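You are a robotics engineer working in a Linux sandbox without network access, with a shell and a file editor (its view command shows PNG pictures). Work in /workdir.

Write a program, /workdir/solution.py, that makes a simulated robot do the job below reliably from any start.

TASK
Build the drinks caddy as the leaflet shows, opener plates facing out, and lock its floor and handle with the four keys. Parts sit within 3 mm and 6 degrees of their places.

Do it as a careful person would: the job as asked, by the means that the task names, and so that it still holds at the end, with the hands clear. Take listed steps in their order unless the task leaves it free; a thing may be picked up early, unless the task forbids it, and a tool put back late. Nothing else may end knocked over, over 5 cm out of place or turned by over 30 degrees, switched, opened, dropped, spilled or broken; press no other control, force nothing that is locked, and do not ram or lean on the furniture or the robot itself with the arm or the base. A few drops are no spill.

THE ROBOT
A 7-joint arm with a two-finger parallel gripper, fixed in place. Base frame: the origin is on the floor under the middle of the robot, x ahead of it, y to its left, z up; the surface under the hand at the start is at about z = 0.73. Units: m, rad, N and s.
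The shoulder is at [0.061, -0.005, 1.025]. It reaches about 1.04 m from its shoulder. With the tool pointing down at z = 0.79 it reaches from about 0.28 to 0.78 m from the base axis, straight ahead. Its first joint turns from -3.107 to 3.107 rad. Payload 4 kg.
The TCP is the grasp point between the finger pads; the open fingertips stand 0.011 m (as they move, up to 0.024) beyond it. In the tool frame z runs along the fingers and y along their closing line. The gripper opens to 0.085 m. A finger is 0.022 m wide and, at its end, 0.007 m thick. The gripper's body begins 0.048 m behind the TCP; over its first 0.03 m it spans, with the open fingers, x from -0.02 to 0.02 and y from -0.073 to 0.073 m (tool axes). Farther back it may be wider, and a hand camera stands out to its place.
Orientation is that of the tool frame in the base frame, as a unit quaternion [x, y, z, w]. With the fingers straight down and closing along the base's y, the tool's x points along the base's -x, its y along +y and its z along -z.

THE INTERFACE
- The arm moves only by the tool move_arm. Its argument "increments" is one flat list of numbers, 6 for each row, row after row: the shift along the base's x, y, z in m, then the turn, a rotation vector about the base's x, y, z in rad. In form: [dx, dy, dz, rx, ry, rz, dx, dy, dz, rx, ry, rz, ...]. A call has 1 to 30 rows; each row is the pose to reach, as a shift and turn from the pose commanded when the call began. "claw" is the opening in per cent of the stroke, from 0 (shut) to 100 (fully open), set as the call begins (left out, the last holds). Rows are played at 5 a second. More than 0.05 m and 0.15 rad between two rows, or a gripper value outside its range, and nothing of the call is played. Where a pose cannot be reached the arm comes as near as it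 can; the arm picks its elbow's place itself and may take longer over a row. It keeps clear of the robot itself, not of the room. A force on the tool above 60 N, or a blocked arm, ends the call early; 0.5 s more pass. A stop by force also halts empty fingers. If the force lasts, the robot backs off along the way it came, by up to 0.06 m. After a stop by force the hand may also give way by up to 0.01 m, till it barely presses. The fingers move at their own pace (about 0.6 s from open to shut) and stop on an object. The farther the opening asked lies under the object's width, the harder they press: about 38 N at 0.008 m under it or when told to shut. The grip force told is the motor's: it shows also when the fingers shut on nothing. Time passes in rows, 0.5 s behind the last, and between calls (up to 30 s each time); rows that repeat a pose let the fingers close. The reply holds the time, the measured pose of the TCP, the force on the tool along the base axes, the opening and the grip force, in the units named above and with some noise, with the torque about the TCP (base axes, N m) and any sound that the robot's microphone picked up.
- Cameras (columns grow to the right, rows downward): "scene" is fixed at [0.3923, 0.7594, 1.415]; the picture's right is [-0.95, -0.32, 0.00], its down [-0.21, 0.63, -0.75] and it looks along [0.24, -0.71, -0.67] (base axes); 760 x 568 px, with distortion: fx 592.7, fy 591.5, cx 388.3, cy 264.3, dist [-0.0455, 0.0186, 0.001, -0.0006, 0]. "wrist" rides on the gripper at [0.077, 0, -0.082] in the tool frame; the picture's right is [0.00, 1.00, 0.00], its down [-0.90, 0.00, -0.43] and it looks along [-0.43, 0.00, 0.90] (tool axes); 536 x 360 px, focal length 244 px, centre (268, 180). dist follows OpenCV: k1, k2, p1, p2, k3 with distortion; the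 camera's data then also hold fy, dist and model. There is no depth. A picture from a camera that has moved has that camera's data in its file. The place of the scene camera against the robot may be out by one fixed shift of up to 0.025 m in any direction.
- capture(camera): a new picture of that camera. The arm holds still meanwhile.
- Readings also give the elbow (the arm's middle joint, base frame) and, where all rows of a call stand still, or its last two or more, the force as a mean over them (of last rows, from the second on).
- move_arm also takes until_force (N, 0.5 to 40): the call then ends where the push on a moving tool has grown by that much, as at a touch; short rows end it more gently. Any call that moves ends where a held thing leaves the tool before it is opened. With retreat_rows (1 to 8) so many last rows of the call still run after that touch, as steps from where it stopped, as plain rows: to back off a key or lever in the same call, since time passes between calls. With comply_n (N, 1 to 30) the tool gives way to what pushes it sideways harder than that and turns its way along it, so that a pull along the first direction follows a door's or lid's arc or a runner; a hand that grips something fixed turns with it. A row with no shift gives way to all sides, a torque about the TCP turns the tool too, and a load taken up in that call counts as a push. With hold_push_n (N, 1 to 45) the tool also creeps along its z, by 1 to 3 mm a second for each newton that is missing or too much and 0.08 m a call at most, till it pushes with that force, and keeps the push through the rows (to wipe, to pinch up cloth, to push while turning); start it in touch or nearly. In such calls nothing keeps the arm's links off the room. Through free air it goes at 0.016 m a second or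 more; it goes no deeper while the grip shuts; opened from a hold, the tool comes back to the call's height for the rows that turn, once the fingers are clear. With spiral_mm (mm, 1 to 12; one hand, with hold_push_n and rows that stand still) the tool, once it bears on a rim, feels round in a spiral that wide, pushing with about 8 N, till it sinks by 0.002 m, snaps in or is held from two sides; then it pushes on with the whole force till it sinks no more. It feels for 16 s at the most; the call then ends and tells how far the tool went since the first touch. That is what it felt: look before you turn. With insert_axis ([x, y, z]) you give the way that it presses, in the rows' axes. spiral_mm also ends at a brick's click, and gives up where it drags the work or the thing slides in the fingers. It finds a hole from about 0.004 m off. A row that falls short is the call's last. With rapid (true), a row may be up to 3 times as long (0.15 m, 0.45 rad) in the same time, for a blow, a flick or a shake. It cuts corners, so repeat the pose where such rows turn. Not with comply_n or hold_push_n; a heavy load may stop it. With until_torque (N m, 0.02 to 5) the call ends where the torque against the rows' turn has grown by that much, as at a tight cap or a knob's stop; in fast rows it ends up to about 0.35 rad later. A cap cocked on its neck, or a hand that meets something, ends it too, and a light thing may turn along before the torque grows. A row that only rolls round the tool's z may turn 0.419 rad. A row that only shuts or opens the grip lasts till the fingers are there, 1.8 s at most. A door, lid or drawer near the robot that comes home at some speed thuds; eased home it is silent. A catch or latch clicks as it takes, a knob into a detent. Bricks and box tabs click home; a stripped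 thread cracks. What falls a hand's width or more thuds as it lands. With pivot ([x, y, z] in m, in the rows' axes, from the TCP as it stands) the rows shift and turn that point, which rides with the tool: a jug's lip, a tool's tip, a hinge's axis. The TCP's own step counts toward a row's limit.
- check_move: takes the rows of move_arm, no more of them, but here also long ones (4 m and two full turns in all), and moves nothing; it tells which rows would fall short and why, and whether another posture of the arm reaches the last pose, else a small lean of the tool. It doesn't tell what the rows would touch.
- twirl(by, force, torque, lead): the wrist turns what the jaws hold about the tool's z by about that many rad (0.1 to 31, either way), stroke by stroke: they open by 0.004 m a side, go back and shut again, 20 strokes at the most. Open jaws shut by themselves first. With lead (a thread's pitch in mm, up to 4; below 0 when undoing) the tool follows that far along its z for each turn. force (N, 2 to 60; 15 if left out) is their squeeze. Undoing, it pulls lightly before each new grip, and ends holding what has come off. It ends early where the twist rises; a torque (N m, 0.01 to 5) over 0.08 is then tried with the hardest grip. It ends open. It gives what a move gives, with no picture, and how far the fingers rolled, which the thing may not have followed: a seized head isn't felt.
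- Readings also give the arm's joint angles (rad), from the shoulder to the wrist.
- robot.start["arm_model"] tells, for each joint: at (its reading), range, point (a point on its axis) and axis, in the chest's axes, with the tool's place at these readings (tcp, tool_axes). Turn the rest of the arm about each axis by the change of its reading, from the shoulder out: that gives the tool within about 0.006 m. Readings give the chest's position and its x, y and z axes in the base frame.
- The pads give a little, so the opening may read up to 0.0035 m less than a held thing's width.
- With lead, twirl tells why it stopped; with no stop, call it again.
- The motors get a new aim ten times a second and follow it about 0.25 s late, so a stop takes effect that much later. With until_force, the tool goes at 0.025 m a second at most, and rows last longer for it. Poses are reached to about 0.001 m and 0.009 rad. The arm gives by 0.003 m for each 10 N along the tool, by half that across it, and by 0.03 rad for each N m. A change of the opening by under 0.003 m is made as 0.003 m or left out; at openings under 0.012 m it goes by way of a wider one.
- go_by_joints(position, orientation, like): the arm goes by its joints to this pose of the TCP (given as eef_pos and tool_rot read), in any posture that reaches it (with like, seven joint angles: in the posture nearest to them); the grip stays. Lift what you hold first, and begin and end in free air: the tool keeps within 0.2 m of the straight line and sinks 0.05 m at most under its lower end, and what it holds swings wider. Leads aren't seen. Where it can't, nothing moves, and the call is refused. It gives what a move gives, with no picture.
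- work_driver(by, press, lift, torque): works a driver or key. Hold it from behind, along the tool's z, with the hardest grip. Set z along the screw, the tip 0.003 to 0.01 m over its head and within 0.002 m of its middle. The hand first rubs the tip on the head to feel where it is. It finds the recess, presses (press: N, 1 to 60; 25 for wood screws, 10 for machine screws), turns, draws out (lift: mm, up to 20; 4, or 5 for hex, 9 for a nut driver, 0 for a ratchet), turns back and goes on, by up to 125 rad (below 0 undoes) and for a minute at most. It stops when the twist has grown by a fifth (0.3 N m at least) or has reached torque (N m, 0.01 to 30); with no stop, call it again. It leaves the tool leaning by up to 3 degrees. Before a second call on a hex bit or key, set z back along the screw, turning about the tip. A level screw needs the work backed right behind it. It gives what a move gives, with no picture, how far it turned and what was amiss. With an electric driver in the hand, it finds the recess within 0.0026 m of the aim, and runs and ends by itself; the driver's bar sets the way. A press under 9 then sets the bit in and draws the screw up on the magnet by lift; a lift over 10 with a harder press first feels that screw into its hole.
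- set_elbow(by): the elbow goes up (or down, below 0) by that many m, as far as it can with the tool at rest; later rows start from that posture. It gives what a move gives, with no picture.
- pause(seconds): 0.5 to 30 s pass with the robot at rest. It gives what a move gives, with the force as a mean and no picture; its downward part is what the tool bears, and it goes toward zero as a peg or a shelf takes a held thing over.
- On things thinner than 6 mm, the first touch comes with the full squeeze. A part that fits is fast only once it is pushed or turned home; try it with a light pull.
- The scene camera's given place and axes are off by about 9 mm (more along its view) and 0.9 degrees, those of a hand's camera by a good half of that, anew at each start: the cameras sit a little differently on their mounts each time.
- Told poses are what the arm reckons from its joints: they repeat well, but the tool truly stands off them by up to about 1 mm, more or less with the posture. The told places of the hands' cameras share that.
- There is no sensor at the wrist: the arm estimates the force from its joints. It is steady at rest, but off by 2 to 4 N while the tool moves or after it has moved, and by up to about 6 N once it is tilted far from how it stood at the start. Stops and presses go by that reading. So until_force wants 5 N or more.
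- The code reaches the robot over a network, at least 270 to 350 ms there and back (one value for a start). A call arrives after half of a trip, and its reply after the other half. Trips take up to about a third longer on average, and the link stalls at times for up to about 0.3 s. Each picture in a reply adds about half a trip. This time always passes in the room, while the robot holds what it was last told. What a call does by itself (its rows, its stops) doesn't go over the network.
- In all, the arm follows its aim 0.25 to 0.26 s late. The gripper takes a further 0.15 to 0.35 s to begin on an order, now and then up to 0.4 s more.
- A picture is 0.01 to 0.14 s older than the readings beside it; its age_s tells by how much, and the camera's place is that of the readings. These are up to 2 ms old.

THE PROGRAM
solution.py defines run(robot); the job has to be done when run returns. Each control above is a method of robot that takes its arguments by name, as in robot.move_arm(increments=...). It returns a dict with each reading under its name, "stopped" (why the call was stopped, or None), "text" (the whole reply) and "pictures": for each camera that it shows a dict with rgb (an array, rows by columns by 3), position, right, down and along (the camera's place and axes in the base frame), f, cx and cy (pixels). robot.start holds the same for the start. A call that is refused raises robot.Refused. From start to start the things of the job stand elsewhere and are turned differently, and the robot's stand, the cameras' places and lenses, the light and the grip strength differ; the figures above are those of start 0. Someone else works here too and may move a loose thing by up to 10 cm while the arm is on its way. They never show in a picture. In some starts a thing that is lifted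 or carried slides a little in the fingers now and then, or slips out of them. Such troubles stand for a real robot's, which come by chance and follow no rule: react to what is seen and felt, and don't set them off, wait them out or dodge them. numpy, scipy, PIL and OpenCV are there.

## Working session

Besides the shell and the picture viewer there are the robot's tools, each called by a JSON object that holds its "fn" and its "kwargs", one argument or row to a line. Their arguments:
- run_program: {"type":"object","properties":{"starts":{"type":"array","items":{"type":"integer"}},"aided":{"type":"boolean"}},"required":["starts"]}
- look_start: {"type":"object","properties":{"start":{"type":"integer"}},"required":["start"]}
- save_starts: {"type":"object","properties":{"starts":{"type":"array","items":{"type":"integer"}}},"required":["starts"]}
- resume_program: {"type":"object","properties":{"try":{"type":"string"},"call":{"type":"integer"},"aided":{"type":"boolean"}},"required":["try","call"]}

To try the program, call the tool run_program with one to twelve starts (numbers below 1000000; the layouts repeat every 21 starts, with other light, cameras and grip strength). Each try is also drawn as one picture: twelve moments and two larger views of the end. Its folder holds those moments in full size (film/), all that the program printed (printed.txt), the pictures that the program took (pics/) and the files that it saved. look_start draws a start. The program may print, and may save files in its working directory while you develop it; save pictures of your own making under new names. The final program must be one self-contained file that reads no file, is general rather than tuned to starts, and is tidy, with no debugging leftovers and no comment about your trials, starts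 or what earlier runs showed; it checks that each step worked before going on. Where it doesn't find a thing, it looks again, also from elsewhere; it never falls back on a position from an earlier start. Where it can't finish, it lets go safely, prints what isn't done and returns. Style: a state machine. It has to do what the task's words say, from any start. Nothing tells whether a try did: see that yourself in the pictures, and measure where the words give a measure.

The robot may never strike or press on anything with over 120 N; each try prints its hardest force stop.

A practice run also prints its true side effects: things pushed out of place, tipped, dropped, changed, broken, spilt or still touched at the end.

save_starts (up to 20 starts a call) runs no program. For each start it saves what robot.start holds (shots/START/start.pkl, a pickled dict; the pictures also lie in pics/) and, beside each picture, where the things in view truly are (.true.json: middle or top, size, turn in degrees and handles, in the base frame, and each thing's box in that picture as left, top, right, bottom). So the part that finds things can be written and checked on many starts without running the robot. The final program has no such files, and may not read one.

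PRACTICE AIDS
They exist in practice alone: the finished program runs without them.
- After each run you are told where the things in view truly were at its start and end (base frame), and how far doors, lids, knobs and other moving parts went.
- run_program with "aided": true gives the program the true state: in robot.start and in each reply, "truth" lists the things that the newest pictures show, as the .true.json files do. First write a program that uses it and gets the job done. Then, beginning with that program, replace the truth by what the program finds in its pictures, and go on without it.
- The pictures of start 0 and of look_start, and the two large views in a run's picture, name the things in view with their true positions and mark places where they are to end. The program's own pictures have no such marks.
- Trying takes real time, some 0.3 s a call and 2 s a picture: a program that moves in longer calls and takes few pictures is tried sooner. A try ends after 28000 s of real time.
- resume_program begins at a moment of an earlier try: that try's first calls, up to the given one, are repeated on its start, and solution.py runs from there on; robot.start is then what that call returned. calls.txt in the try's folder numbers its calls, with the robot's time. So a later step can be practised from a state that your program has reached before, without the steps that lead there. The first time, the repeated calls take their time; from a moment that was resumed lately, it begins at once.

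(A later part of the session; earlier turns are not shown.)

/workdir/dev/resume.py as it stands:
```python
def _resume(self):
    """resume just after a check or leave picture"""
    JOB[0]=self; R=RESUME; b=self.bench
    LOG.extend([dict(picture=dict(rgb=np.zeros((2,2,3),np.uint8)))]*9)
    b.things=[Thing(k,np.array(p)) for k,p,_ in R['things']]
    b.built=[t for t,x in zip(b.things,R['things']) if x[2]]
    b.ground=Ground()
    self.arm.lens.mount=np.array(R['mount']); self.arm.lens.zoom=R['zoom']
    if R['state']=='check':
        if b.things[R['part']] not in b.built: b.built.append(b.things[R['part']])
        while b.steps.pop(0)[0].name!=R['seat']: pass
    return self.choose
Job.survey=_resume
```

```bash
cd /workdir; cat src/c_arm.py
```

```text
# ---------------------------------------------------------------- reach and free space

SHOULDER = np.array([0.061, 0.0, 1.025])
UPPER_ARM, FOREARM, WRIST, STRETCH = 0.4207, 0.3144, 0.3095, 0.727
DOWN = np.diag([1.0, -1.0, -1.0])


class Trouble(Exception):
    """A step did not go as planned."""


def raised(place, height):
    return shift(z=height) @ place


def wrist_offset(tool):
    return tool[:3, 3] - WRIST * tool[:3, 2] - SHOULDER


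def attitude(tool):
    """The tool's lean from straight down, the bearing of the wrist, and the camera's bearing from that."""
    axis = np.cross([0, 0, -1], tool[:3, 2])
    lean = axis * np.arccos(np.clip(-tool[2, 2], -1, 1)) / max(np.linalg.norm(axis), 1e-9)
    offset = wrist_offset(tool)
    bearing = np.arctan2(offset[1], offset[0])
    return lean, bearing, wrap(heading(turn(-lean) @ tool[:3, :3]) - bearing)


def reach_margin(tool):
    """How far a pose lies inside what the arm reaches with its elbow up, in millimetres or degrees."""
    offset = wrist_offset(tool)
    span = np.linalg.norm(offset)
    margin = min(STRETCH - span, span - 0.26) / MM
    if margin < 0:
        return margin
    along = offset / span
    up = np.array([0, 0, 1]) - along[2] * along
    foot = (UPPER_ARM ** 2 - FOREARM ** 2 + span ** 2) / (2 * span)
    elbow = foot * along + np.sqrt(UPPER_ARM ** 2 - foot ** 2) * up / np.linalg.norm(up)
    bend = np.arccos((offset - elbow) @ tool[:3, 2] / FOREARM) / DEG
    return min(margin, 116 - bend, 155 - abs(attitude(tool)[2]) / DEG)


def drawn_in(tool):
    """The same pose, moved level toward the robot if that is needed to reach it."""
    offset = wrist_offset(tool)
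    level = np.linalg.norm(offset[:2])
    excess = max(level - np.sqrt(max((STRETCH - 0.008) ** 2 - offset[2] ** 2, 0.01)), 0)
    return pose(np.r_[-offset[:2] * excess / level, 0]) @ tool


def glide(a, b, length, angle):
    """Poses on the straight line from a to b; the camera never swings past the robot's side."""
    (lean_a, *twist_a), (lean_b, *twist_b) = attitude(a), attitude(b)
    start = np.r_[a[:3, 3], lean_a, sum(twist_a)]
    change = np.r_[b[:3, 3], lean_b, sum(twist_b)] - start
    count = int(np.ceil(max(np.linalg.norm(change[:3]) / length, np.linalg.norm(change[3:]) / angle, 1)))
    steps = start + change * np.arange(1, count + 1)[:, None] / count
    return [pose(s[:3], turn(s[3:6]) @ turn([0, 0, s[6]]) @ DOWN) for s in steps]


@lru_cache(maxsize=None)
def bare_hand(opening):
    return Solids([Thing("hand", np.eye(4), hand_shape(opening))])


class Space:
    """Things to keep clear of. The table and the `close` ones are placed so surely that the hand may come nearer."""

    FAR, TRUST = 15.0, 4.0

    def __init__(self, things, close=()):
        self.far = Solids([t for t in things if t not in close])
        self.close = Solids(close)

    def gap(self, body, place):
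        height = (np.min(body.cloud @ place[2, :3]) + place[2, 3] - TABLE) / MM
        return min(self.far.gap(body, place, self.FAR * MM) / MM,
                   self.close.gap(body, place, self.FAR * MM) / MM + self.TRUST,
                   np.interp(height, (-100, 0, 1.2, 10, 20), (-100, 0, 10, 12, 20)))

    def sweep(self, body, places, least=-np.inf):
        """The smallest gap (mm) of a body on straight lines through some places."""
        smallest = self.gap(body, places[0])
        for a, b in zip(places, places[1:]):
            for place in between(a, b, 0.012, 0.08):
                if smallest < least:
                    return smallest
                smallest = min(smallest, self.gap(body, place))
        return smallest

    def route(self, bodies, start, end):
        """The corners of a clear way from `start` to `end`: up, across and down if that can be."""
        def gap(tool):
            return min(self.gap(body, tool) for body in bodies)

        def clear(a, b, need=12.0):
            return all(reach_margin(p) > -1 and gap(p) >= need for p in glide(a, b, 0.012, 0.08)[::-1])

        leaving, arriving = (min(gap(p) - 0.7, 6.0) for p in (start, end))
        if np.linalg.norm(start[:2, 3] - end[:2, 3]) < 0.03 and clear(start, end, min(leaving, arriving)):
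            return [start, end]
        for level in max(start[2, 3], end[2, 3]) + np.arange(0, 0.4, 0.02):
            up, over = (drawn_in(raised(p, (level - p[2, 3]) / MM)) for p in (start, end))
            if clear(end, over, arriving) and clear(start, up, leaving) and clear(up, over):
                return [up, over, end]

        chance = np.random.default_rng(0)
        trees = [[[start]], [[end]]]
        for round_ in range(1500):
            side = round_ % 2
            path = trees[side][chance.integers(len(trees[side]))]
            step = chance.normal((0, 0, 0.04, 0, 0, 0), (0.05, 0.05, 0.04, 0.1, 0.1, 0.2)) * chance.uniform(0.3, 1.5)
            node = stepped(path[-1], step)
            if gap(node) < 12 or not clear(path[-1], node, 12.0 if len(path) > 1 else (leaving, arriving)[side]):
                continue
            trees[side].append(path + [node])
            for other in sorted(trees[1 - side][1:], key=lambda p: len(p) * 40 + apart(p[-1], node)[0])[:2]:
                if clear(node, other[-1]):
                    corners = path + [node] + other[::-1]
                    return (corners[::-1] if side else corners)[1:]
        raise Trouble("no clear way for the arm")


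# ---------------------------------------------------------------- the arm

class Arm:
    """`tool` is the measured pose and `aim` the commanded one, which is reckoned along."""

    def __init__(self, robot):
        self.robot, self.lens = robot, Lens()
        self._note(robot.start)
        self.aim = self.tool

    def _note(self, reply):
        self.tool = pose(reply["eef_pos"], Rotation.from_quat(reply["tool_rot"]).as_matrix())
        self.opening = reply["gripper_width"] / MM
        self.force = np.array(reply["contact_force"])
        self.stopped = reply["stopped"]

    def play(self, poses, **options):
        """Goes through the poses; returns False if something stopped the tool."""
        for first in range(0, len(poses), 30):
            batch = poses[first:first + 30]
            rows = np.concatenate([step_between(self.aim, p) for p in batch])
            self._note(self.robot.move_arm(increments=rows.tolist(), **options))
            distance, angle = apart(self.tool, batch[-1])
            if self.stopped or distance > 8 or angle > 3:
                self.aim = self.tool
                return False
            self.aim = stepped(batch[-1], 0.3 * step_between(batch[-1], self.tool))
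        return True

    def move(self, target, pace=0.04):
        if not self.play(glide(self.aim, target, pace, 0.13)):
            raise Trouble(f"the arm did not get to its pose ({self.stopped})")

    def shifted(self, vector):
        return pose(vector) @ self.aim

    def settle(self, target, point=(0, 0, 0)):
        """Brings a point of the tool's frame exactly to where it lies at the target pose."""
        distance, angle = apart(self.tool, target)
        if distance > 5 or angle > 0.5:
            self.move(target, 0.02)
        goal = apply(target, point) - self.tool[:3, :3] @ point
        if np.linalg.norm(goal - self.tool[:3, 3]) > 0.4 * MM:
            self.move(self.shifted(goal - self.aim[:3, 3]))

    def feel(self, direction, marks, paces, force):
        """Goes slowly past marks (mm) along a direction; returns True if the tool met something."""
        distances = [0.0]
        for mark, pace in zip(marks, paces):
            count = int(np.ceil(abs(mark - distances[-1]) / pace))
            distances += list(np.linspace(distances[-1], mark, count + 1)[1:])
        return not self.play([self.shifted(np.multiply(direction, d * MM)) for d in distances[1:]], until_force=force)

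    def set_opening(self, opening):
        self._note(self.robot.move_arm(increments=[0.0] * 6, claw=float(np.clip(100 * opening / FULL_OPENING, 0, 100))))

    def swing_to(self, target):
        """Goes by the joints into the elbow-up posture at a pose."""
        _, bearing, twist = attitude(target)
        self._note(self.robot.go_by_joints(
            position=target[:3, 3].tolist(), orientation=Rotation.from_matrix(target[:3, :3]).as_quat().tolist(),
            like=[float(bearing), 0.6, 0.0, 1.3, 0.0, 1.1, float(twist)]))
        self.aim = self.tool

    def look(self):
        view = View(self.robot.capture(camera="wrist")["pictures"]["wrist"], self.opening, self.lens)
        self.tool = view.tool
        return view
```

```bash
cd /workdir; cat src/d_plan.py src/e_find.py
```

```text
# ---------------------------------------------------------------- grips and seats

HALF_TURN = spin(z=180)
ENOUGH, PLENTY = 3.0, 9.0
SILL = 172.5


class Grip:
    """A way to hold a part. `cost` tells, in millimetres of clearance, how much less it is liked."""

    def __init__(self, width, point, toward, tilt=0, roll=0, cost=0.0, spare=18, approach=40.0):
        self.width, self.cost, self.approach = width, cost, approach
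        self.wide, self.loose = width + spare, width + 9
        self.tool = grasp(point, toward, tilt, roll, width)


def key_grip(tilt, cost):
    """Across the head, with the pads set outward so that they stay off the end."""
    lean = abs(tilt) * DEG
    return Grip(28, (11 * np.cos(lean) - 4, 0, 23.5 + 11 * np.sin(lean)), 0, tilt, cost=cost, spare=14)


END_GRIPS = [Grip(18, (0, 0, 165), toward, tilt, cost=abs(tilt) / 5, approach=60)
             for toward in (90, -90) for tilt in (0, 10, 20, -10)]
SIDE_GRIPS = [Grip(8, (0, along * sense, 48), 90 * sense, tilt, cost=abs(tilt) / 5 + abs(along - 16) / 8)
              for sense in (1, -1) for along in (16, 28, 0) for tilt in (0, 12, -10)]
CROSS_GRIPS = [Grip(6, (0, along * sense, 29), 90 * sense, tilt, cost=abs(tilt) / 5 + abs(along - 22) / 8)
               for sense in (1, -1) for along in (22, 0) for tilt in (0, 12, 24)]
SHORT_GRIPS = [Grip(6, (0, along * sense, 34), 90 * sense, tilt)
               for sense in (1, -1) for along, tilt in ((36, 15), (42, 15), (46, 20), (42, 10))]
LOW_KEY_GRIPS = [key_grip(tilt, cost) for tilt, cost in ((-27, 0), (-24, 0.5), (-31, 0.5))]
HIGH_KEY_GRIPS = [key_grip(tilt, abs(tilt + 10) / 8) for tilt in (-10, 0, -20, -30)]
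THREAD_GRIPS = [Grip(26, (-26, 0, 1.5 + 11 * np.sin(tilt * DEG)), 0, tilt, cost=(44 - tilt) / 8, spare=12)
                for tilt in (44, 34, 24)]
PUSH_GRIPS = [Grip(26, (50, 0, 5), 0, tilt, spare=12) for tilt in (18, 10)]
CENTRE_GRIPS = [Grip(26, (0, 0, 5), toward, 10, spare=12) for toward in (0, 180)]
DRAG_GRIPS = [Grip(50, (along, 0, 8), toward, tilt, cost=abs(tilt) / 5, spare=14)
              for along in (98, -98) for toward in (0, 180) for tilt in (0, -15, 15)]
PARK_GRIPS = {
    "key": [Grip(width, (0, 0, height), toward, tilt, cost=abs(tilt) / 8 + toward / 90 + (height - 24) / 4, spare=14)
            for width, toward in ((28, 0), (11, 90)) for tilt in (0, -18, 18, -32, 32) for height in (24, 31)],
    "handle": [Grip(26, (along, 0, 7.5), 0, 0, roll, cost=abs(roll) / 4 + abs(along) / 30, spare=12)
               for along in (0, 40, -40) for roll in (0, 8, -8, 14, -14)],
}


class Seat:
    """A part's way home: its poses in the caddy's frame, of which the last two bound the insertion.

    `mouths` are the depths of that insertion at which the part has to find an opening,
    each with how far to sway there along the part's x and y (all in mm)."""

    def __init__(self, name, kind, manner, home, steps, grips, side=1, mouths=()):
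        self.name, self.kind, self.manner, self.grips, self.mouths = name, kind, manner, grips, mouths
        self.mirror = np.eye(4) if side > 0 else HALF_TURN
        self.home = self.mirror @ home
        self.way = [self.mirror @ step @ home for step in steps]


def end_askew(hand, depth, aside, angle):
    """An end whose mortise has its leading wall (on the side `hand`) at `depth` and `aside` of the tenon's flank."""
    return shift(depth, hand * (25 + aside)) @ spin(z=hand * angle) @ shift(9, -hand * 25.5)


def end_seat(name, side, hand):
    outside = end_askew(hand, 117, 3.5, 9) @ shift(-77)
    seat = Seat(name, "end", "slide", shift(77), [raised(outside, 32), outside, shift()], END_GRIPS, side)
    seat.hand = hand
    return seat


def table_seat(kind, place, grips):
    return Seat(f"{kind}'s spot on the table", kind, "park", place, [shift(z=32), shift()], grips)


def leaflet_steps():
    """The leaflet's steps in order; each lists the seats of which one is to be filled."""
    home, along = shift(), spin(z=90)
    sides = {"left": 1, "right": -1}
    key_way = [shift(14, 0, 38), shift(0, 0, 26), home]
    nose_down = shift(-77, 0, SILL + 9.6) @ spin(y=2) @ shift(z=-9)
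    steps = [[end_seat(f"{name} end", side, hand) for hand in (1, -1)] for name, side in sides.items()]
    steps += [[Seat(f"{name} floor key", "key", "press", shift(92.5, 0, 2), key_way, LOW_KEY_GRIPS, side, [(4, 0.5, 2.2)])]
              for name, side in sides.items()]
    steps += [[Seat(f"{name} side", "side", "lower", shift(0, 72, 24) @ along, [shift(z=96), shift(z=80), home],
                    SIDE_GRIPS, side, [(4, 3.2, 0.7)])] for name, side in (("far", -1), ("near", 1))]
    steps.append([Seat("cross divider", "cross divider", "lower", shift(z=48), [shift(z=66), shift(z=52), home],
                       CROSS_GRIPS, 1, [(4, 2.6, 0.5), (28, 0.3, 2.2)])])
    steps.append([Seat("short divider", "short divider", "drop", shift(z=48) @ along,
                       [shift(z=64) @ spin(z=askew), shift(z=52), shift(z=12)], SHORT_GRIPS, 1, [(4, 0.5, 2.2), (28, 2.2, 0.3)])
                  for askew in (20, -20)])
    steps.append([Seat("handle's first end", "handle", "thread", shift(-77, 0, SILL),
                       [nose_down @ shift(x) @ shift(77, 0, -SILL) for x in (-140, -125, 0)], THREAD_GRIPS, side) for side in (1, -1)])
    steps.append([Seat("handle", "handle", "push", shift(z=SILL), [shift(x, 0, 0.6) for x in (-77, -48, 0)], PUSH_GRIPS, side)
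                  for side in (1, -1)])
    centring = [Seat("handle's middle", "handle", "centre", shift(z=SILL), [home, home], CENTRE_GRIPS)]
    steps.append(centring)
    steps += [[Seat(f"{name} handle key", "key", "lower", shift(93, 0, SILL - 4), key_way, HIGH_KEY_GRIPS, side, [(4, 1.9, 1.9)])]
              for name, side in sides.items()]
    return steps + [centring]


def flips(kind):
    return [np.eye(4)] + [HALF_TURN] * (kind not in ("end", "floor"))


@lru_cache(maxsize=None)
def body(kind):
    return Solids([Thing(kind, np.eye(4))])


def pick_margin(space, place, grip, least=-np.inf):
    tools = [place @ grip.tool, raised(place @ grip.tool, grip.approach)]
    margin = min(reach_margin(tools[0]) + 2, reach_margin(tools[1]) + 8)
    return margin if margin < least else min(margin, space.sweep(bare_hand(grip.wide), tools, least))


def put_margin(space, kind, way, grip, least=-np.inf):
    tools = [place @ grip.tool for place in way]
    margin = min(reach_margin(tool) for tool in tools)
    if margin < least:
        return margin
    margin = min([margin] + [space.far.gap(body(kind), place) / MM for place in way])
    return margin if margin < least else min(margin, space.sweep(bare_hand(grip.loose), tools, least))


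class Errand:
    """One part, taken with one grip (from its other side if `flip` is a half turn) to one seat."""

    def __init__(self, part, flip, grip, seat, merit=0.0):
        self.part, self.flip, self.grip, self.seat, self.merit = part, flip, grip, seat, merit


def best_errand(parts, seats, frame, things, built):
    """The errand with the most room for the hand, or None if none has enough."""
    best = None
    for part in parts:
        others = [t for t in things if t is not part]
        fixed = [t for t in built if t is not part]
        putting = Space(others, fixed)
        picking = Space(others, fixed if part in built else [])
        for seat in seats:
            way = [frame @ place for place in seat.way]
            for grip in sorted(seat.grips, key=lambda g: g.cost):
                least = max(ENOUGH, best.merit + grip.cost) if best else ENOUGH
                put = min(put_margin(putting, part.kind, way, grip, least), PLENTY) if least < PLENTY else 0
                for flip in flips(part.kind) if put > least else []:
                    place = part.place @ flip
                    if seat.manner == "push" and max(apart(place, way[0])) > 70:
                        continue
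                    margin = min(put, pick_margin(picking, place, grip, least))
                    twists = sum(abs(attitude(p @ grip.tool)[2]) for p in (place, way[-1]))
                    merit = margin - grip.cost - 0.2 * twists
                    if margin > ENOUGH and (best is None or merit > best.merit):
                        best = Errand(part, flip, grip, seat, merit)
    return best


# ---------------------------------------------------------------- what to do next

WORK_ZONE = Shape().solid(2, rectangle(-165, 165, -86, 86), 0, 60)


class Bench:
    """What stands where on the table, and which steps of the leaflet are left."""

    def __init__(self):
        self.steps = leaflet_steps()
        self.things, self.built = [], []
        self.ground, self.site = None, None

    @property
    def frame(self):
        return self.built[0].place

    def others(self, *things):
        return [t for t in self.things if t not in things]

    def fitted(self, kind):
        return [t for t in self.built if t.kind == kind]

    def riders(self):
        """The handle and its keys, which can slide together in the ends."""
        return [t for t in self.built if t.place[2, 3] > TABLE + 0.1]

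    def seated(self, seat, place):
        """A pose of a seat in the base frame; the handle's keys go with the handle, which can slide."""
        slack = [t.place[:2, 3] - self.frame[:2, 3] for t in self.fitted("handle") if seat.kind == "key"]
        return pose(np.r_[sum(slack, np.zeros(2)), 0]) @ self.frame @ place

    def loose(self, *kinds):
        return [t for t in self.things if t.kind in kinds and t not in self.built]

    def next_errand(self):
        """Clears the work zone, draws the floor to a site where all steps can be done, then follows the leaflet."""
        if len(self.built) > 1:
            self.site = self.frame
        elif self.site is None:
            self.site = self._pick_site()
        return self._clearing() or self._dragging() or self._building()

    def _clearing(self):
        for part in self.loose(*PARK_GRIPS):
            grips = THREAD_GRIPS if part.kind == "handle" else PARK_GRIPS["key"]
            if not self._well_placed(part, part.place, self._finished_space(part), grips, ENOUGH):
                errand = self._parking(part)
                if errand:
                    return errand
        return None

    def _dragging(self):
        if max(apart(self.frame, self.site)) < 4:
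            return None
        errand = self._drag_to(self.site, self.things)
        if errand is None:
            raise Trouble("there is no room to draw the floor to its site")
        return errand

    def _building(self):
        seats = self.steps[0]
        kind = seats[0].kind
        parts = self.fitted(kind) if seats[0].manner in ("push", "centre") else self.loose(kind)
        if kind in ("end", "side") and parts:
            parts = [min(parts, key=lambda t: apart(t.place, self.frame @ seats[0].home)[0])]
        errand = best_errand(parts, seats, self.frame, self.things, self.built)
        for part in parts:
            if errand is None and kind in PARK_GRIPS and part not in self.built:
                errand = self._parking(part)
        if errand is None:
            raise Trouble(f"there is no way to bring the {seats[0].name} to its place")
        return errand

    def _drag_to(self, site, things):
        steps = [inv(self.frame) @ p for p in [self.frame] + between(self.frame, site, 0.02, 0.1)]
        seat = Seat("floor's site", "floor", "drag", shift(), steps, DRAG_GRIPS)
        return best_errand(self.built, [seat], self.frame, things, self.built)

    def _pick_site(self):
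        """The nearest place for the floor at which every step is in reach and has room."""
        fixed = [t for t in self.things if t.kind not in PARK_GRIPS or not self._park_grips(t)]
        spread = np.arange(-90, 91, 15)
        moves = sorted(((x, y, yaw) for x in spread for y in spread for yaw in (0, -7, 7, -14, 14)),
                       key=lambda m: np.hypot(m[0], m[1]) + 3 * abs(m[2]))
        for need in (ENOUGH + 2.5, ENOUGH + 0.5):
            for x, y, yaw in moves:
                site = shift(x, y) @ self.frame @ spin(z=yaw)
                if self._workable(site, fixed, need) and (not (x or y or yaw) or self._drag_to(site, fixed)):
                    return site
        raise Trouble("there is no place with room to build the caddy")

    def _workable(self, site, fixed, need):
        """Tries each step against reach and the things that stay; the caddy itself leaves room for the hand."""
        for seats in self.steps[2:4] + self.steps[:2] + self.steps[4:]:
            around = [t for t in fixed if t.kind not in ("floor", "end", seats[0].kind)]
            space = Space(around)
            if not any(put_margin(space, seat.kind, [site @ p for p in seat.way], grip, need) >= need
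                       for seat in seats for grip in seat.grips):
                return False
        return True

    def _finished_space(self, part):
        """The space around a loose part once the caddy stands."""
        caddy = [Thing("floor", self.site)] + [Thing(s[0].kind, self.site @ s[0].home) for s in leaflet_steps()[:8]]
        return Space(caddy + self.others(part, *self.built))

    def _well_placed(self, part, place, space, grips, need):
        """Whether a part is out of the work zone, and can be taken when its turn comes."""
        zones = Solids([Thing("zone", p, WORK_ZONE) for p in (self.site, self.frame)])
        return zones.gap(body(part.kind), place) / MM > need + 2 and any(
            pick_margin(space, place @ flip, grip, need) > need for grip in grips for flip in flips(part.kind))

    def _spots(self, part):
        """Bare places on the table, the nearest first."""
        around = Solids(self.others(part))
        corners = np.array([t.place[:2, 3] for t in self.things if t.kind != "leaflet"])
        grid = np.mgrid[tuple(slice(a, b, 0.02) for a, b in zip(corners.min(0) - 0.02, corners.max(0)))].reshape(2, -1).T
        for x, y in grid[np.argsort(np.linalg.norm(grid - part.place[:2, 3], axis=1))]:
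            for yaw in np.arctan2(y, x) + np.array([0, 90, 180, -90, 45, -45]) * DEG:
                place = on_table(x, y, yaw)
                if around.gap(body(part.kind), place) > 15 * MM and self.ground.bare(part.kind, place):
                    yield place

    def _park_grips(self, part):
        around = Space(self.others(part))
        return [grip for grip in PARK_GRIPS[part.kind]
                if any(pick_margin(around, part.place @ flip, grip, ENOUGH) > ENOUGH for flip in flips(part.kind))]

    def _parking(self, part):
        grips, space = self._park_grips(part), self._finished_space(part)
        later = THREAD_GRIPS if part.kind == "handle" else LOW_KEY_GRIPS
        for place in self._spots(part) if grips else []:
            if self._well_placed(part, place, space, later, PLENTY):
                seats = [table_seat(part.kind, inv(self.frame) @ place, grips)]
                errand = best_errand([part], seats, self.frame, self.things, self.built)
                if errand:
                    return errand
        return None

    def resting_spot(self, part, grips):
        """A place to stand a held part, with room for the hand at each of some grips."""
        space = Space(self.others(part))
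        for place in self._spots(part):
            if all(put_margin(space, part.kind, [raised(place, 32), place], g, PLENTY - 2) > PLENTY - 2 for g in grips):
                return place
        raise Trouble(f"there is no room to put the {part.kind} down")


def find_floor(views):
    floor = [t for t in TRUTH_THINGS() if t.kind == "floor"][0]
    if floor.place[1, 0] < 0:
        floor.place = floor.place @ HALF_TURN
    return floor


class Ground:
    def bare(self, kind, place):
        p = apply(place, np.vstack(body(kind).points))
        return (p[:, :2].min(0) > (0.33, -0.33)).all() and (p[:, :2].max(0) < (0.8, 0.62)).all()


def take_stock(bench, views, held=None):
    bench.ground = Ground()
    if len(bench.things) == 1:
        bench.things += [t for t in TRUTH_THINGS() if t.kind != "floor"]
    else:
        seen = {}
        for x in LOG[-6:]:
            for t in x["truth"]:
                if "yaw" in t and "size" in t and _kind(t["name"]) in SHAPES:
                    seen[(t["name"], tuple(np.round(t["centre"], 2)))] = t
        for t in seen.values():
            new = Thing(_kind(t["name"]), _tplace(t))
            near = min([o for o in bench.things if o.kind == new.kind], key=lambda o: apart(o.place, new.place)[0])
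            if t["tilt"] > 8 and near is not held:
                print(">> lying", t["name"], t["centre"], t["yaw"], t["tilt"], t["foot_top_z"])
                raise SystemExit("lying")
            if near is not held and apart(near.place, new.place)[0] > 6 and near not in bench.built[1:]:
                print(">> moved", t["name"], round(apart(near.place, new.place)[0]))
                if near in bench.built:
                    new.place = new.place @ HALF_TURN if new.place[1, 0] < 0 else new.place
                    for o in bench.built[1:]:
                        o.place = new.place @ inv(near.place) @ o.place
                near.place = new.place
```

```bash
cd /workdir; sed -n 1,270p src/f_job.py
```

```text
# ---------------------------------------------------------------- the job

SURVEY = [(0.48, 0.15), (0.48, -0.17), (0.66, -0.17), (0.66, 0.15), (0.62, 0.45), (0.46, 0.47)]
SURVEY_OPENING = 30
UP = np.array([0.0, 0.0, 1.0])
LEADS = {"end": [(0, 0, 18)], "side": [(0, -75, 0), (0, 75, 0)], "cross divider": [(0, -72, 0), (0, 72, 0)],
         "handle": [(112, 0, 9)]}
NUDGES = [(0, 0), (0, 0), (-1.2, 0), (1.2, 0), (0, 1.2), (0, -1.2)]
SETBACKS = 12


def overhead(x, y, height=1.15, bearing=0.0, tilt=25.5):
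    """The tool's pose that puts the camera at a point; with the usual tilt it looks straight down."""
    rotation = (spin(z=bearing) @ spin(y=-tilt))[:3, :3] @ DOWN
    return pose(np.array([x, y, height]) - rotation @ CAMERA_MOUNT[:3, 3], rotation)


def swaying(mouth, across, along):
    """Depths and sideways offsets (mm) that sway slowly through the mouth of an opening."""
    share = np.linspace(0, 1, 46)
    size, angle = np.interp(share, (0, 0.15, 0.5, 0.9, 1), (0, 0.6, 1, 1, 0)), share * 10 * np.pi
    return list(zip(mouth - 1.5 + 6 * share, across * size * np.cos(angle), along * size * np.sin(angle)))


def creeping(first, last, radius=1.4):
    """A slow advance in circles that swell and shrink, so that an end that leans along is set free again."""
    swells = int(np.ceil(abs(last - first) / 5))
    share = np.linspace(0, 1, 27 * swells + 1)[1:]
    size, angle = radius * np.abs(np.sin(share * swells * np.pi)), share * swells * 7.5 * np.pi
    return list(zip(first + (last - first) * share, size * np.cos(angle), size * np.sin(angle)))


def straight(first, last, pace):
    return [(depth, 0, 0) for depth in np.linspace(first, last, int(np.ceil(abs(last - first) / pace)) + 1)[1:]]


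class Job:
    """The state machine: each state does its work and returns the next one."""

    def __init__(self, robot):
        self.arm, self.bench = Arm(robot), Bench()
        self.errand, self.hold = None, None
        self.exit, self.tries, self.shifts, self.setbacks = [], 0, 0, 0

    # ------------------------------------------------------------ helpers

    def way(self):
        return [self.bench.seated(self.errand.seat, place) for place in self.errand.seat.way]

    def tool_for(self, place):
        return place @ inv(self.hold)

    def leads(self):
        """The points of the held part that enter first, in the tool's frame."""
        return apply(self.hold, np.array(LEADS.get(self.errand.part.kind, [(0, 0, 0)])) * MM)

    def pads(self):
        """The middle of the finger pads, in the tool's frame."""
        return shift(z=finger_swing(self.errand.grip.width)[1] - 10)

    def present_grip(self):
        grip = copy(self.errand.grip)
        grip.tool = inv(self.hold)
        return grip

    def retry(self, reason):
        self.tries += 1
        print("!! retry", reason)
        if self.tries >= len(NUDGES):
            raise Trouble(reason)

    def route(self, target, opening=None):
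        part = [self.errand.part] if self.hold is not None else []
        bodies = [bare_hand(round(self.arm.opening if part else opening))]
        bodies += [Solids([Thing(t.kind, self.hold)]) for t in part]
        space = Space(self.bench.others(*part), [t for t in self.bench.built if t not in part])
        return space.route(bodies, self.arm.tool, target)

    def follow(self, corners, opening=None):
        """Goes through the corners of a route, with the held part or with the fingers at `opening`."""
        self.exit = []
        for corner in corners:
            if max(apart(self.arm.tool, corner)) > 1:
                self.exit = [self.arm.tool]
                self.arm.move(corner, 0.045 if self.hold is None else 0.03)
                self.exit = []
            if self.hold is not None:
                self.check_hold()
            elif abs(self.arm.opening - opening) > 2:
                self.arm.set_opening(opening)

    def bring(self, place):
        """Carries the held part to a place, and looks at it before the way down."""
        self.follow(self.route(self.tool_for(place))[:-1])
        self.refit_hold(self.arm.look())
        self.follow(self.route(self.tool_for(place)))

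    def look_from(self, tool):
        self.follow(self.route(tool, SURVEY_OPENING), SURVEY_OPENING)
        return self.arm.look()

    def look_round(self):
        return [self.look_from(overhead(*spot)) for spot in SURVEY]

    def holding(self):
        return -4.5 < self.arm.opening - self.errand.grip.width < 2.5

    def check_hold(self):
        self.errand.part.place = self.arm.tool @ self.hold
        if not self.holding():
            raise Trouble(f"the {self.errand.part.kind} is not in the fingers")

    def close(self):
        """Grasps the part; the fingers centre it, and leave it as it stood between them otherwise."""
        grip = self.errand.grip
        resting = inv(self.arm.tool) @ self.errand.part.place
        self.arm.set_opening(0)
        self.hold = from_step(to_step(resting @ grip.tool) * (1, 0, 1, 0, 1, 0)) @ inv(grip.tool)
        self.check_hold()

    def let_go(self):
        self.arm.set_opening(self.errand.grip.loose)
        self.hold = None
        self.exit = [raised(self.arm.aim, self.errand.grip.approach)]

    def withdraw(self, back=None):
        """Opens the fingers and takes them off the part."""
        if self.hold is not None:
            self.let_go()
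        self.exit = self.exit if back is None else [back]
        self.arm.move(self.exit[0], 0.012)
        self.exit = []

    def touch_down(self, height):
        """Lowers the held part onto the table, which levels it, and opens the fingers a little."""
        part = self.errand.part
        self.exit = [self.arm.aim]
        if not self.arm.feel(-UP, [height - 4, height + 6], [4, 0.6], 7):
            raise Trouble(f"the {part.kind} does not meet the table")
        self.check_hold()
        if part.place[2, 3] - TABLE > 6 * MM:
            raise Trouble(f"the {part.kind} meets something above the table")
        self.let_go()
        part.place = levelled(part.place)

    def regrip(self, view):
        """Takes the part anew where it stands between the fingers."""
        part, grip = self.errand.part, self.errand.grip
        self.refit(view, [part])
        if max(apart(self.arm.tool, part.place @ grip.tool)) > 3:
            self.arm.move(part.place @ grip.tool, 0.008)
        self.close()

    def slide(self, places, pace):
        """Slides the held part over the table through some places, `pace` millimetres at a time."""
        places = [levelled(p) for p in [self.errand.part.place] + places]
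        tool = inv(places[0]) @ raised(self.arm.aim, 0.2)
        if not self.arm.play([p @ tool for a, b in zip(places, places[1:]) for p in between(a, b, pace * MM, 0.7 * pace * DEG)]):
            raise Trouble(f"the {self.errand.part.kind} does not slide")
        self.check_hold()

    def refit(self, view, things, shifts=(0,)):
        """Corrects the place of standing things that move as one; they may have slid by `shifts` along their x."""
        fit = fit_on_table([view], things, self.bench.others(*things), [(x, 0, 0, 0, 0, 0) for x in shifts])
        if fit.score < 0.55:
            raise Trouble(f"the {things[0].kind} is not where it was")
        fit.adopt()
        return fit

    def refit_caddy(self, view, shifts=(0,)):
        return self.refit(view, [t for t in self.bench.built if t is not self.errand.part], shifts)

    def refit_hold(self, view):
        """The part is taken to sit as it did, unless the picture shows that it has slid between the pads."""
        part = self.errand.part
        part.place = view.tool @ self.hold
        others = Solids(self.bench.others(part))
        down = view.tool[:3, :3].T @ -UP
        frame = view.tool @ self.pads() @ spin(y=np.arctan2(down[0], down[2]) / DEG)
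        fit = Fit([view], [part], others, frame, [0.1, 0.15, 0.1, 0.1, 0.08, 0.1])
        seeds = [(0, 0)] + [(z, a) for z in (-8, 0, 8, 16, 24) for a in (0, -10, 10, -20, 20, -30, 30)] * bool(fit.score < 0.7)
        slid = max((Fit([view], [part], others, frame, [0.7, 0.15, 4, 0.1, 4, 0.1], {0: 2, 2: 5, 4: 6}, (0, 0, z, 0, a, 0))
                    for z, a in seeds), key=lambda f: f.score - 0.002 * np.abs(f.offset).sum())
        print("    slid?", round(fit.score, 2), round(slid.score, 2), slid.offset)
        if slid.score > fit.score + (0.05 if abs(slid.offset[4]) > 3 else 0.15):
            fit = slid
        part.place = fit.moved()[0].place
        self.hold = inv(view.tool) @ part.place
        return fit

    def refit_hole(self, view, shifts):
        """Places the caddy by the end that the handle is to pass; returns how far (mm) that end's hole leans away."""
        seat, part = self.errand.seat, self.errand.part
        run = self.bench.frame @ seat.mirror
        ends = sorted(self.bench.fitted("end"), key=lambda t: (inv(run) @ t.place)[0, 3])
        end = ends[seat.manner == "push"]
        foot = pose(end.place[:3, 3], run[:3, :3])
        fit = max((Fit([view], [end], Solids(self.bench.others(end)), foot, [2, 2, 0.3, 0.05, 3, 1.5], search, (x, 0, 0, 0, 0, 0))
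                   for x in shifts for search in (None, {0: 5, 1: 3, 4: 5})), key=lambda f: f.score - 0.003 * abs(f.offset[0]))
        print("    hole", round(fit.score, 2), fit.count, fit.offset)
        if fit.score < 0.5:
            raise Trouble("the caddy is not where it was")
        move = foot @ from_step(fit.offset * Fit.UNIT * (1, 1, 0, 0, 0, 1)) @ inv(foot)
        for thing in self.bench.built:
            if thing is not part:
                thing.place = move @ thing.place
        return (SILL + 9) * np.sin(fit.offset[4] * DEG)

    def sight(self, shifts=(0,)):
        """Measures the held part and its seat in one picture."""
        view = self.arm.look()
        self.refit_hold(view)
        if self.errand.part.kind == "handle":
            return self.refit_hole(view, shifts)
        self.refit_caddy(view)
        return 0.0

    def shortfall(self, lean=0.0):
        """How far (mm) the handle still has to go through a hole that leans away."""
        return -(inv(self.way()[-1]) @ self.errand.part.place)[0, 3] / MM + lean

    def advance(self, rows, origin, force):
        """Goes through depths and sideways offsets (mm) on the part's way in; returns False if it was stopped."""
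        turned = np.eye(3) if self.errand.part.kind == "handle" else np.array([[0, 1, 0], [0, 0, 1], [-1, 0, 0]])
        axes = self.way()[-1][:3, :3] @ turned
        free = self.arm.play([pose(axes @ row * MM) @ origin for row in rows], until_force=force)
        self.check_hold()
        return free

    def hold_serves(self):
        """Whether the part can be put in as it sits in the fingers."""
        part, grip = self.errand.part, self.errand.grip
        slip = np.abs(to_step(inv(self.pads()) @ self.hold @ grip.tool @ self.pads())) / Fit.UNIT
        space = Space(self.bench.others(part), [t for t in self.bench.built if t is not part])
        return slip.max() < (3 if part.kind == "key" else 7) and put_margin(space, part.kind, self.way(), self.present_grip()) > 2

    def entered(self, depth):
        """Whether the held part's leading points have come that far along their way in."""
        start, home = self.way()[-2:]
        run = (home[:3, 3] - start[:3, 3]) / np.linalg.norm(home[:3, 3] - start[:3, 3])
        gone = (apply(self.arm.tool, self.leads()) - apply(self.tool_for(start), self.leads())) @ run / MM
        print("    gone", gone, "of", round(depth, 1))
        return gone.min() > depth

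    # ------------------------------------------------------------ states

    def survey(self):
        """Finds the floor, calibrates the hand camera on it, and finds everything else."""
        self.arm.move(raised(self.arm.tool, max(1.04 - self.arm.tool[2, 3], 0) / MM))
        self.arm.swing_to(overhead(*SURVEY[0]))
        views = self.look_round()
        floor = find_floor(views)
        x, y = floor.place[:2, 3]
        for bearing, tilt in ((70, 20), (-70, 10)):
            self.arm.move(overhead(x - 0.03, y, 1.12, bearing, tilt))
            views.append(self.arm.look())
        calibrate(views, floor, [])
        self.bench.things, self.bench.built = [floor], [floor]
        take_stock(self.bench, views)
        views.append(self.look_from(overhead(x + 0.03, y, 0.95, 0, 10)))
        calibrate(views, floor, self.bench.others(floor))
        centre_fingers(views)
        return self.choose

    def choose(self):
        if not self.bench.steps:
            return self.inspect
        if self.bench.steps[0][0].manner == "centre":
```

```bash
cd /workdir; sed -n 270,510p src/f_job.py; cat build.py dev/debug.py
```

```text
        if self.bench.steps[0][0].manner == "centre":
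            return self.gauge
        self.errand = self.bench.next_errand()
        return self.approach

    def approach(self):
        part, grip, flip = self.errand.part, self.errand.grip, self.errand.flip
        part.place = part.place @ flip
        self.follow(self.route(raised(part.place @ grip.tool, grip.approach), grip.wide), grip.wide)
        view = self.arm.look()
        if self.errand.seat.manner == "push":
            self.refit_caddy(view)
        self.refit(view, self.bench.built if self.errand.seat.manner == "centre" else [part])
        self.arm.settle(raised(part.place @ grip.tool, grip.approach))
        return self.take

    def take(self):
        part, manner = self.errand.part, self.errand.seat.manner
        self.exit, self.tries = [self.arm.aim], 0
        if self.arm.feel(-UP, [self.errand.grip.approach], [5], 12):
            raise Trouble(f"the fingers met something at the {part.kind}")
        way = self.way()
        self.close()
        if manner == "drag":
            self.slide(way[-1:], 5)
            return self.leave
        return {"push": self.align, "centre": self.centre_handle}.get(manner, self.lift)

    def lift(self):
        self.arm.move(raised(self.arm.aim, 35), 0.012)
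        self.check_hold()
        return self.carry

    def carry(self):
        self.bring(self.way()[0])
        return {"park": self.park, "slide": self.stand_end}.get(self.errand.seat.manner, self.align)

    def park(self):
        self.refit_hold(self.arm.look())
        self.arm.settle(self.tool_for(self.way()[0]))
        self.touch_down(32)
        return self.leave

    def leave(self):
        """Lets go of a part that stands on the table, and sees that it stays there."""
        part = self.errand.part
        self.withdraw()
        part.place = levelled(part.place)
        self.refit(self.arm.look(), [part])
        return self.choose

    def reseat(self):
        """Stands a part that sits badly in the fingers on the table, and takes it anew."""
        spot = self.bench.resting_spot(self.errand.part, [self.present_grip(), self.errand.grip])
        self.bring(raised(spot, 32))
        self.touch_down(32)
        self.regrip(self.arm.look())
        return self.lift

    def stand_end(self):
        """Stands the end on the table before its tenon and takes it anew, so that it is truly upright."""
        self.sight()
        self.arm.settle(self.tool_for(self.way()[0]), self.leads().mean(0))
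        self.touch_down(32)
        view = self.arm.look()
        self.refit_caddy(view)
        self.regrip(view)
        return self.hook_end

    def hook_end(self):
        """Lays one wall of the mortise against the tenon and swings the other wall round its corner."""
        seat, before = self.errand.seat, self.bench.frame
        self.exit = [self.arm.aim, raised(self.arm.aim, 35)]
        moves = [(117, 3.5, 9), (107.3, 3.5, 9), (107.3, -1.5, 9), (105, -2.3, 0), (98, -1.6, -0.7)]
        self.slide([before @ seat.mirror @ end_askew(seat.hand, *move) for move in moves], 1.5)
        self.refit_caddy(self.arm.look(), (0, -10 * seat.mirror[0, 0]))
        if abs((inv(before) @ self.bench.frame)[0, 3]) < 4 * MM:
            return self.slide_end
        self.retry(f"the {seat.name} does not go on its tenon")
        self.slide([self.errand.part.place @ shift(10)], 2)
        return self.hook_end

    def slide_end(self):
        self.slide([self.bench.frame @ self.errand.seat.home @ shift(x) for x in (26, -5)], 3)
        return self.release

    def align(self):
        self.sight()
        if self.errand.seat.manner != "push" and not self.hold_serves():
            self.retry(f"the {self.errand.part.kind} keeps sliding in the fingers")
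            return self.reseat
        a, b = NUDGES[self.tries]
        nudge = shift(0, b, a) if self.errand.part.kind == "handle" else shift(a, b, 0)
        self.exit = [self.arm.aim]
        for _ in range(3):
            target, lead = self.tool_for(self.way()[1] @ nudge), self.leads().mean(0)
            error = np.linalg.norm(apply(target, lead) - apply(self.arm.tool, lead)) / MM
            self.arm.settle(target, lead)
            if error < 2:
                break
            self.sight()
        return self.enter_hole if self.errand.part.kind == "handle" else self.insert

    def enter_hole(self):
        """Feels for the hole with the handle's tip; an end that leans away shows that the tip is blocked."""
        entry = self.arm.aim
        self.exit = [entry] + self.exit
        before = self.shortfall()
        self.advance(straight(0, 4, 1) + creeping(4, 14, 2.2 if self.tries else 1.5) + creeping(14, 18), entry, 10)
        lean = self.sight((0, 6))
        depth = before - self.shortfall(lean) - 4
        print("    gone", round(depth, 1), "lean", round(lean, 1))
        if depth > 6:
            return self.thread if self.errand.seat.manner == "thread" else self.push_through
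        self.retry(f"the {self.errand.seat.name} does not go in")
        self.arm.move(entry, 0.005)
        return self.align

    def thread(self):
        """Slides the handle nose down, so that it cannot bind, until it balances in the first end."""
        stroke, before = self.shortfall(), self.bench.frame
        while stroke > 2 and apart(before, self.bench.frame)[0] < 25:
            self.advance(straight(0, min(stroke, 25), 2), self.arm.aim, 12)
            stroke = self.shortfall(self.sight((0, 8, 16, 24)))
            print("    short", round(stroke, 1))
            left = self.shortfall()
            self.arm.settle(self.tool_for(self.way()[-1] @ shift(-left)), apply(self.hold, (left * MM, 0, 9 * MM)))
        if stroke > 2:
            raise Trouble("the handle binds in the first end")
        self.arm.move(self.tool_for(raised(self.bench.frame @ self.errand.seat.home, 0.5)), 0.002)
        return self.release

    def push_through(self):
        self.advance(creeping(0, self.shortfall()), self.arm.aim, 12)
        self.withdraw()
        self.bench.steps.pop(0)
        return self.choose

    def gauge(self):
        """Measures from above how evenly the handle stands out of the ends."""
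        bench = self.bench
        view = self.look_from(overhead(*bench.frame[:2, 3], 1.14, heading(bench.frame) / DEG - 90))
        riders = bench.riders()
        self.refit(view, [t for t in bench.built if t not in riders], np.linspace(-24, 24, 7))
        self.refit(view, riders, np.linspace(-24, 24, 7))
        offset = (inv(bench.frame) @ bench.fitted("handle")[0].place)[0, 3] / MM
        print("    short", round(offset, 1))
        if abs(offset) < (1.2 if self.shifts < 3 else 2.5):
            self.shifts = 0
            bench.steps.pop(0)
            return self.choose
        self.shifts += 1
        if self.shifts > 6:
            raise Trouble("the handle does not come to the middle")
        self.errand = bench.next_errand()
        return self.approach

    def centre_handle(self):
        rows = [(x, y, z + 0.6) for x, y, z in creeping(0, self.shortfall())]
        self.advance(rows + [(rows[-1][0], 0, 0)], self.arm.aim, 12)
        self.withdraw()
        return self.choose

    def insert(self):
        """Goes in slowly, swaying at each mouth, and sees after each that the part has passed it."""
        seat, kind = self.errand.seat, self.errand.part.kind
        start, home = self.way()[-2:]
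        length = apart(start, home)[0]
        clear, depth, passed = self.arm.aim, 0.0, True
        self.exit = [clear] + self.exit
        if seat.manner == "press":
            self.advance([(0, -x, 0) for x in range(1, 5)], clear, 15)
        entry = self.arm.aim
        for mouth, across, along in seat.mouths if kind != "key" or self.tries else []:
            beyond = min(mouth + 11, length)
            rows = straight(depth, mouth - 1.5, 4) + swaying(mouth, across, along) + straight(mouth + 4.5, beyond, 2.5)
            passed, depth = self.advance(rows, entry, 15), beyond
            if passed and kind != "key":
                self.sight()
                passed = self.entered(mouth + 6)
            if not passed:
                break
        if passed:
            rows = straight(0, 10, 1.5) if depth == 0 else []
            rows += straight(max(depth, 10), length - 4, 5) if length - depth > 4 else []
            rows += straight(length - 4, length + 3, 1.5) if seat.manner != "drop" else [(length, 0, 0)]
            self.advance(rows, entry, 15)
            if self.entered(length - 3.5):
                return self.release
        self.retry(f"the {seat.name} does not go in")
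        self.arm.move(entry, 0.008)
        self.arm.move(clear)
        return self.align

    def release(self):
        part, seat = self.errand.part, self.errand.seat
        self.withdraw(self.tool_for(self.way()[0]) if part.kind == "key" else None)
        part.place = self.bench.seated(seat, seat.home)
        return self.check

    def check(self):
        part, seat = self.errand.part, self.errand.seat
        view = self.arm.look()
        self.refit_caddy(view)
        part.place = self.bench.seated(seat, seat.home)
        fit = Fit([view], [part], Solids(self.bench.others(part)), part.place, [2, 2, 3, 1, 1, 1], {0: 5, 1: 5, 2: 8})
        tight = Fit([view], [part], Solids(self.bench.others(part)), part.place, [.7, .7, .5, .3, .3, .3])
        print("    seated", round(tight.score, 2), round(fit.score, 2), fit.count, fit.offset.round(1))
        if part not in self.bench.built:
            self.bench.built.append(part)
        self.bench.steps.pop(0)
        return self.choose

    def inspect(self):
        print("Done: the caddy is built and locked.")

    def recover(self):
        """Backs out into free air and looks the table over again."""
        if self.hold is not None and (not self.holding() or self.errand.seat.manner in ("push", "centre", "drag")):
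            self.let_go()
        for place in self.exit:
            self.arm.play(glide(self.arm.aim, place, 0.01, 0.05))
        take_stock(self.bench, self.look_round(), self.errand.part if self.hold is not None else None)
        return self.choose if self.hold is None else self.reseat


def run(robot):
    job = Job(robot)
    state = job.survey
    while state:
        try:
            state = state()
        except Trouble as trouble:
            job.setbacks += 1
            state = job.recover
            if job.setbacks > 4:
                print("Not done:", trouble)
                return
"""python build.py [final] [resume RUN PIC [done=N]] [extra.py ...]"""
import glob,sys,re,pickle,base64
s=''.join(open(f).read() for f in sorted(glob.glob('/workdir/src/*.py')))
if 'final' not in sys.argv:
    body=s[s.index('# ------------------------------------------------------------ states'):s.index('\ndef run(')]
    s+='\nSTATES=%r\n'%re.findall(r'    def (\w+)\(self\)',body)+open('/workdir/dev/debug.py').read()
    if 'resume' in sys.argv:
        i=sys.argv.index('resume'); x=pickle.load(open(f'/workdir/runs/{sys.argv[i+1]}/log.pkl','rb'))[int(sys.argv[i+2])]
        d=dict(things=[(k,p.tolist(),b) for k,p,b in x.get('after') or x['things']],mount=x['mount'].tolist(),zoom=float(x['zoom']),part=x['part'],seat=x['seat'],state=x['state'])
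        s+=f'RESUME={d!r}\n'+open('/workdir/dev/resume.py').read(); print('picture was call',x['call'],x['state'],x['seat'])
    for a in sys.argv[1:]:
        if a.endswith('.py'): s+=open(a).read()
open('/workdir/solution.py','w').write(s); compile(s,'solution.py','exec'); print(s.count('\n'),'lines')


# ================================================================ development only
import pickle, time, traceback
np.set_printoptions(precision=2, suppress=True, linewidth=200)
_F=open('dbg.txt','w'); _print=print
def print(*a): _print(*a,file=_F); _F.flush()
LOG = []; TRUTH = {}; JOB = [None]; NCALL = [0]; LAST = [None]
def _kind(n): return n.replace('caddy ','').replace('tusk ','').replace('end rack','rack').replace('board rack','rack')
def _tplace(t):
    k=_kind(t['name']); p=on_table(*t['centre'][:2],t['yaw']*DEG); p[2,3]=t['foot_top_z'][0]
    if t['name']=='end rack': p=p@spin(z=180)
    if k=='leaflet': p=p@spin(z=90)@shift(-96.5)
    return p
def TRUTH_THINGS():
    return [Thing(_kind(t['name']),_tplace(t)) for t in TRUTH.values() if _kind(t['name']) in SHAPES]
class Spy:
    def __init__(s,r): s.r=r; s.start=r.start; s.Refused=r.Refused; s.t=0
    def rot(s,r):
        R=Rotation.from_quat(r['tool_rot']); d=(R*s.__dict__.get('R',R).inv()).as_rotvec()/DEG; s.R=R; return d.round(1)
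    def __getattr__(s,n):
        def f(**k):
            r=getattr(s.r,n)(**k); NCALL[0]+=1
            if n=='capture':
                LAST[0]=r.get('truth')
                j=JOB[0]
                for t in r.get('truth') or []:
                    if 'yaw' in t and 'size' in t:
                        if len(LOG)<9: TRUTH[(t['name'],tuple(t['centre']))]=t
                        elif _kind(t['name']) in SHAPES and j.bench.things:
                            q=_tplace(t); pc=r['pictures'][k['camera']]
                            tool=pose(pc['position'],np.c_[pc['right'],pc['down'],pc['along']])@inv(CAMERA_MOUNT)
                            d=min([apart(tool@j.hold if j.hold is not None and o is j.errand.part else o.place,q)[0] for o in j.bench.things if o.kind==_kind(t['name'])] or [0])
                            if d>4.5+5*(t['name']=='caddy leaflet')+9*any(o.kind=='short divider' for o in j.bench.built): print(f"    ?? {t['name']} is {d:.0f} mm off the model: {t['centre']} yaw {t['yaw']} tilt {t['tilt']}")
                LOG.append(dict(picture=r['pictures'][k['camera']],camera=k['camera'],opening=j.arm.opening,mount=j.arm.lens.mount,zoom=j.arm.lens.zoom,truth=r.get('truth'),call=NCALL[0],
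                    things=[(t.kind,t.place.copy(),t in j.bench.built) for t in j.bench.things],hold=j.hold,
                    part=j.bench.things.index(j.errand.part) if j.errand and j.errand.part in j.bench.things else None,state=getattr(j,'dbg',''),seat=j.errand and j.errand.seat.name))
                print(f'    [{NCALL[0]}] picture {len(LOG)-1}')
                if j.errand and 'handle' in j.errand.seat.name and j.dbg not in('approach','carry','check'): _relative(('end','handle','key'))
            elif n!='check_move':
                s.t=r['time_s']
                inc=np.reshape(k.get('increments',[0]*6),(-1,6))
                print(f"    [{NCALL[0]}] {r['time_s']:.0f}s {n[:4]} {len(inc)} {inc[-1]/Fit.UNIT} {' '.join(f'{a[0]}{b:.0f}' for a,b in k.items() if a in('claw','until_force'))} -> {r['eef_pos']} R{s.rot(r)} F{r['contact_force']} T{r['ft_torque']} w{r['gripper_width']*1000:.1f} el{r['elbow'][2]:.2f} {(r['stopped'] or '')[:60]}")
            return r
        return f
def _wrap(cls,name):
    f=getattr(cls,name)
    def g(self,*a,**k):
        r=f(self,*a,**k)
        if r is not None and hasattr(r,'score'):
            print(f'    {name} {r.things[0].kind} x{len(r.things)} score {r.score:.2f} n{r.count} off {r.offset}')
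            LOG[-1]['after']=[(t.kind,t.place.copy(),t in self.bench.built) for t in self.bench.things]
        return r
    setattr(cls,name,g)
for _n in ('refit','refit_hold'): _wrap(Job,_n)
def _relative(only=None):
    T=[t for t in LAST[0] or [] if 'yaw' in t and 'size' in t]; fl=[t for t in T if t['name']=='caddy floor']
    if not fl: return
    p=_tplace(fl[0]); p=p@HALF_TURN if p[1,0]<0 else p
    o=f"  truth floor {fl[0]['centre']} {fl[0]['yaw']} t{fl[0]['tilt']}:"
    for t in T:
        q=inv(p)@_tplace(t)
        if t is not fl[0] and np.abs(q[:2,3]).max()<0.135 and _kind(t['name']) not in('key block','rack') and (not only or (_kind(t['name']) in only and (t['name']!='tusk key' or q[2,3]>0.1))): o+=f" {_kind(t['name'])}{(q[:3,3]/MM).round(0).astype(int).tolist()}/{heading(q)/DEG:.0f}/t{t['tilt']}"
    print(o)
def _state(name):
    f=getattr(Job,name)
    def g(self):
        self.dbg=name; JOB[0]=self
        e=self.errand
        print(f"  {name}" if name!='approach' else f"== {e.seat.name}: {e.part.kind} at {e.part.place[:3,3].round(3).tolist()} merit {e.merit:.1f} grip {to_step(e.grip.tool)[:3]/MM} z {e.grip.tool[:3,2]}")
        try: r=f(self)
        except Trouble as t: print('!! trouble in',name,':',t); raise
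        if name in('check','gauge'): _relative()
        return r
    setattr(Job,name,g)
for _n in STATES: _state(_n)
_run=run
def run(robot):
    t0=time.process_time()
    try: _run(Spy(robot))
    except SystemExit: pass
    except Exception: _print(traceback.format_exc()[-600:]); print(traceback.format_exc())
    finally:
        for x in LOG: x['picture']=dict(x['picture'],rgb=cv2.imencode('.png',x['picture']['rgb'])[1])
        pickle.dump(LOG,open('log.pkl','wb')); print('cpu',round(time.process_time()-t0))
        _print(''.join(l for l in open('dbg.txt') if l.startswith(('Not','Done','>>')))[-500:])
```

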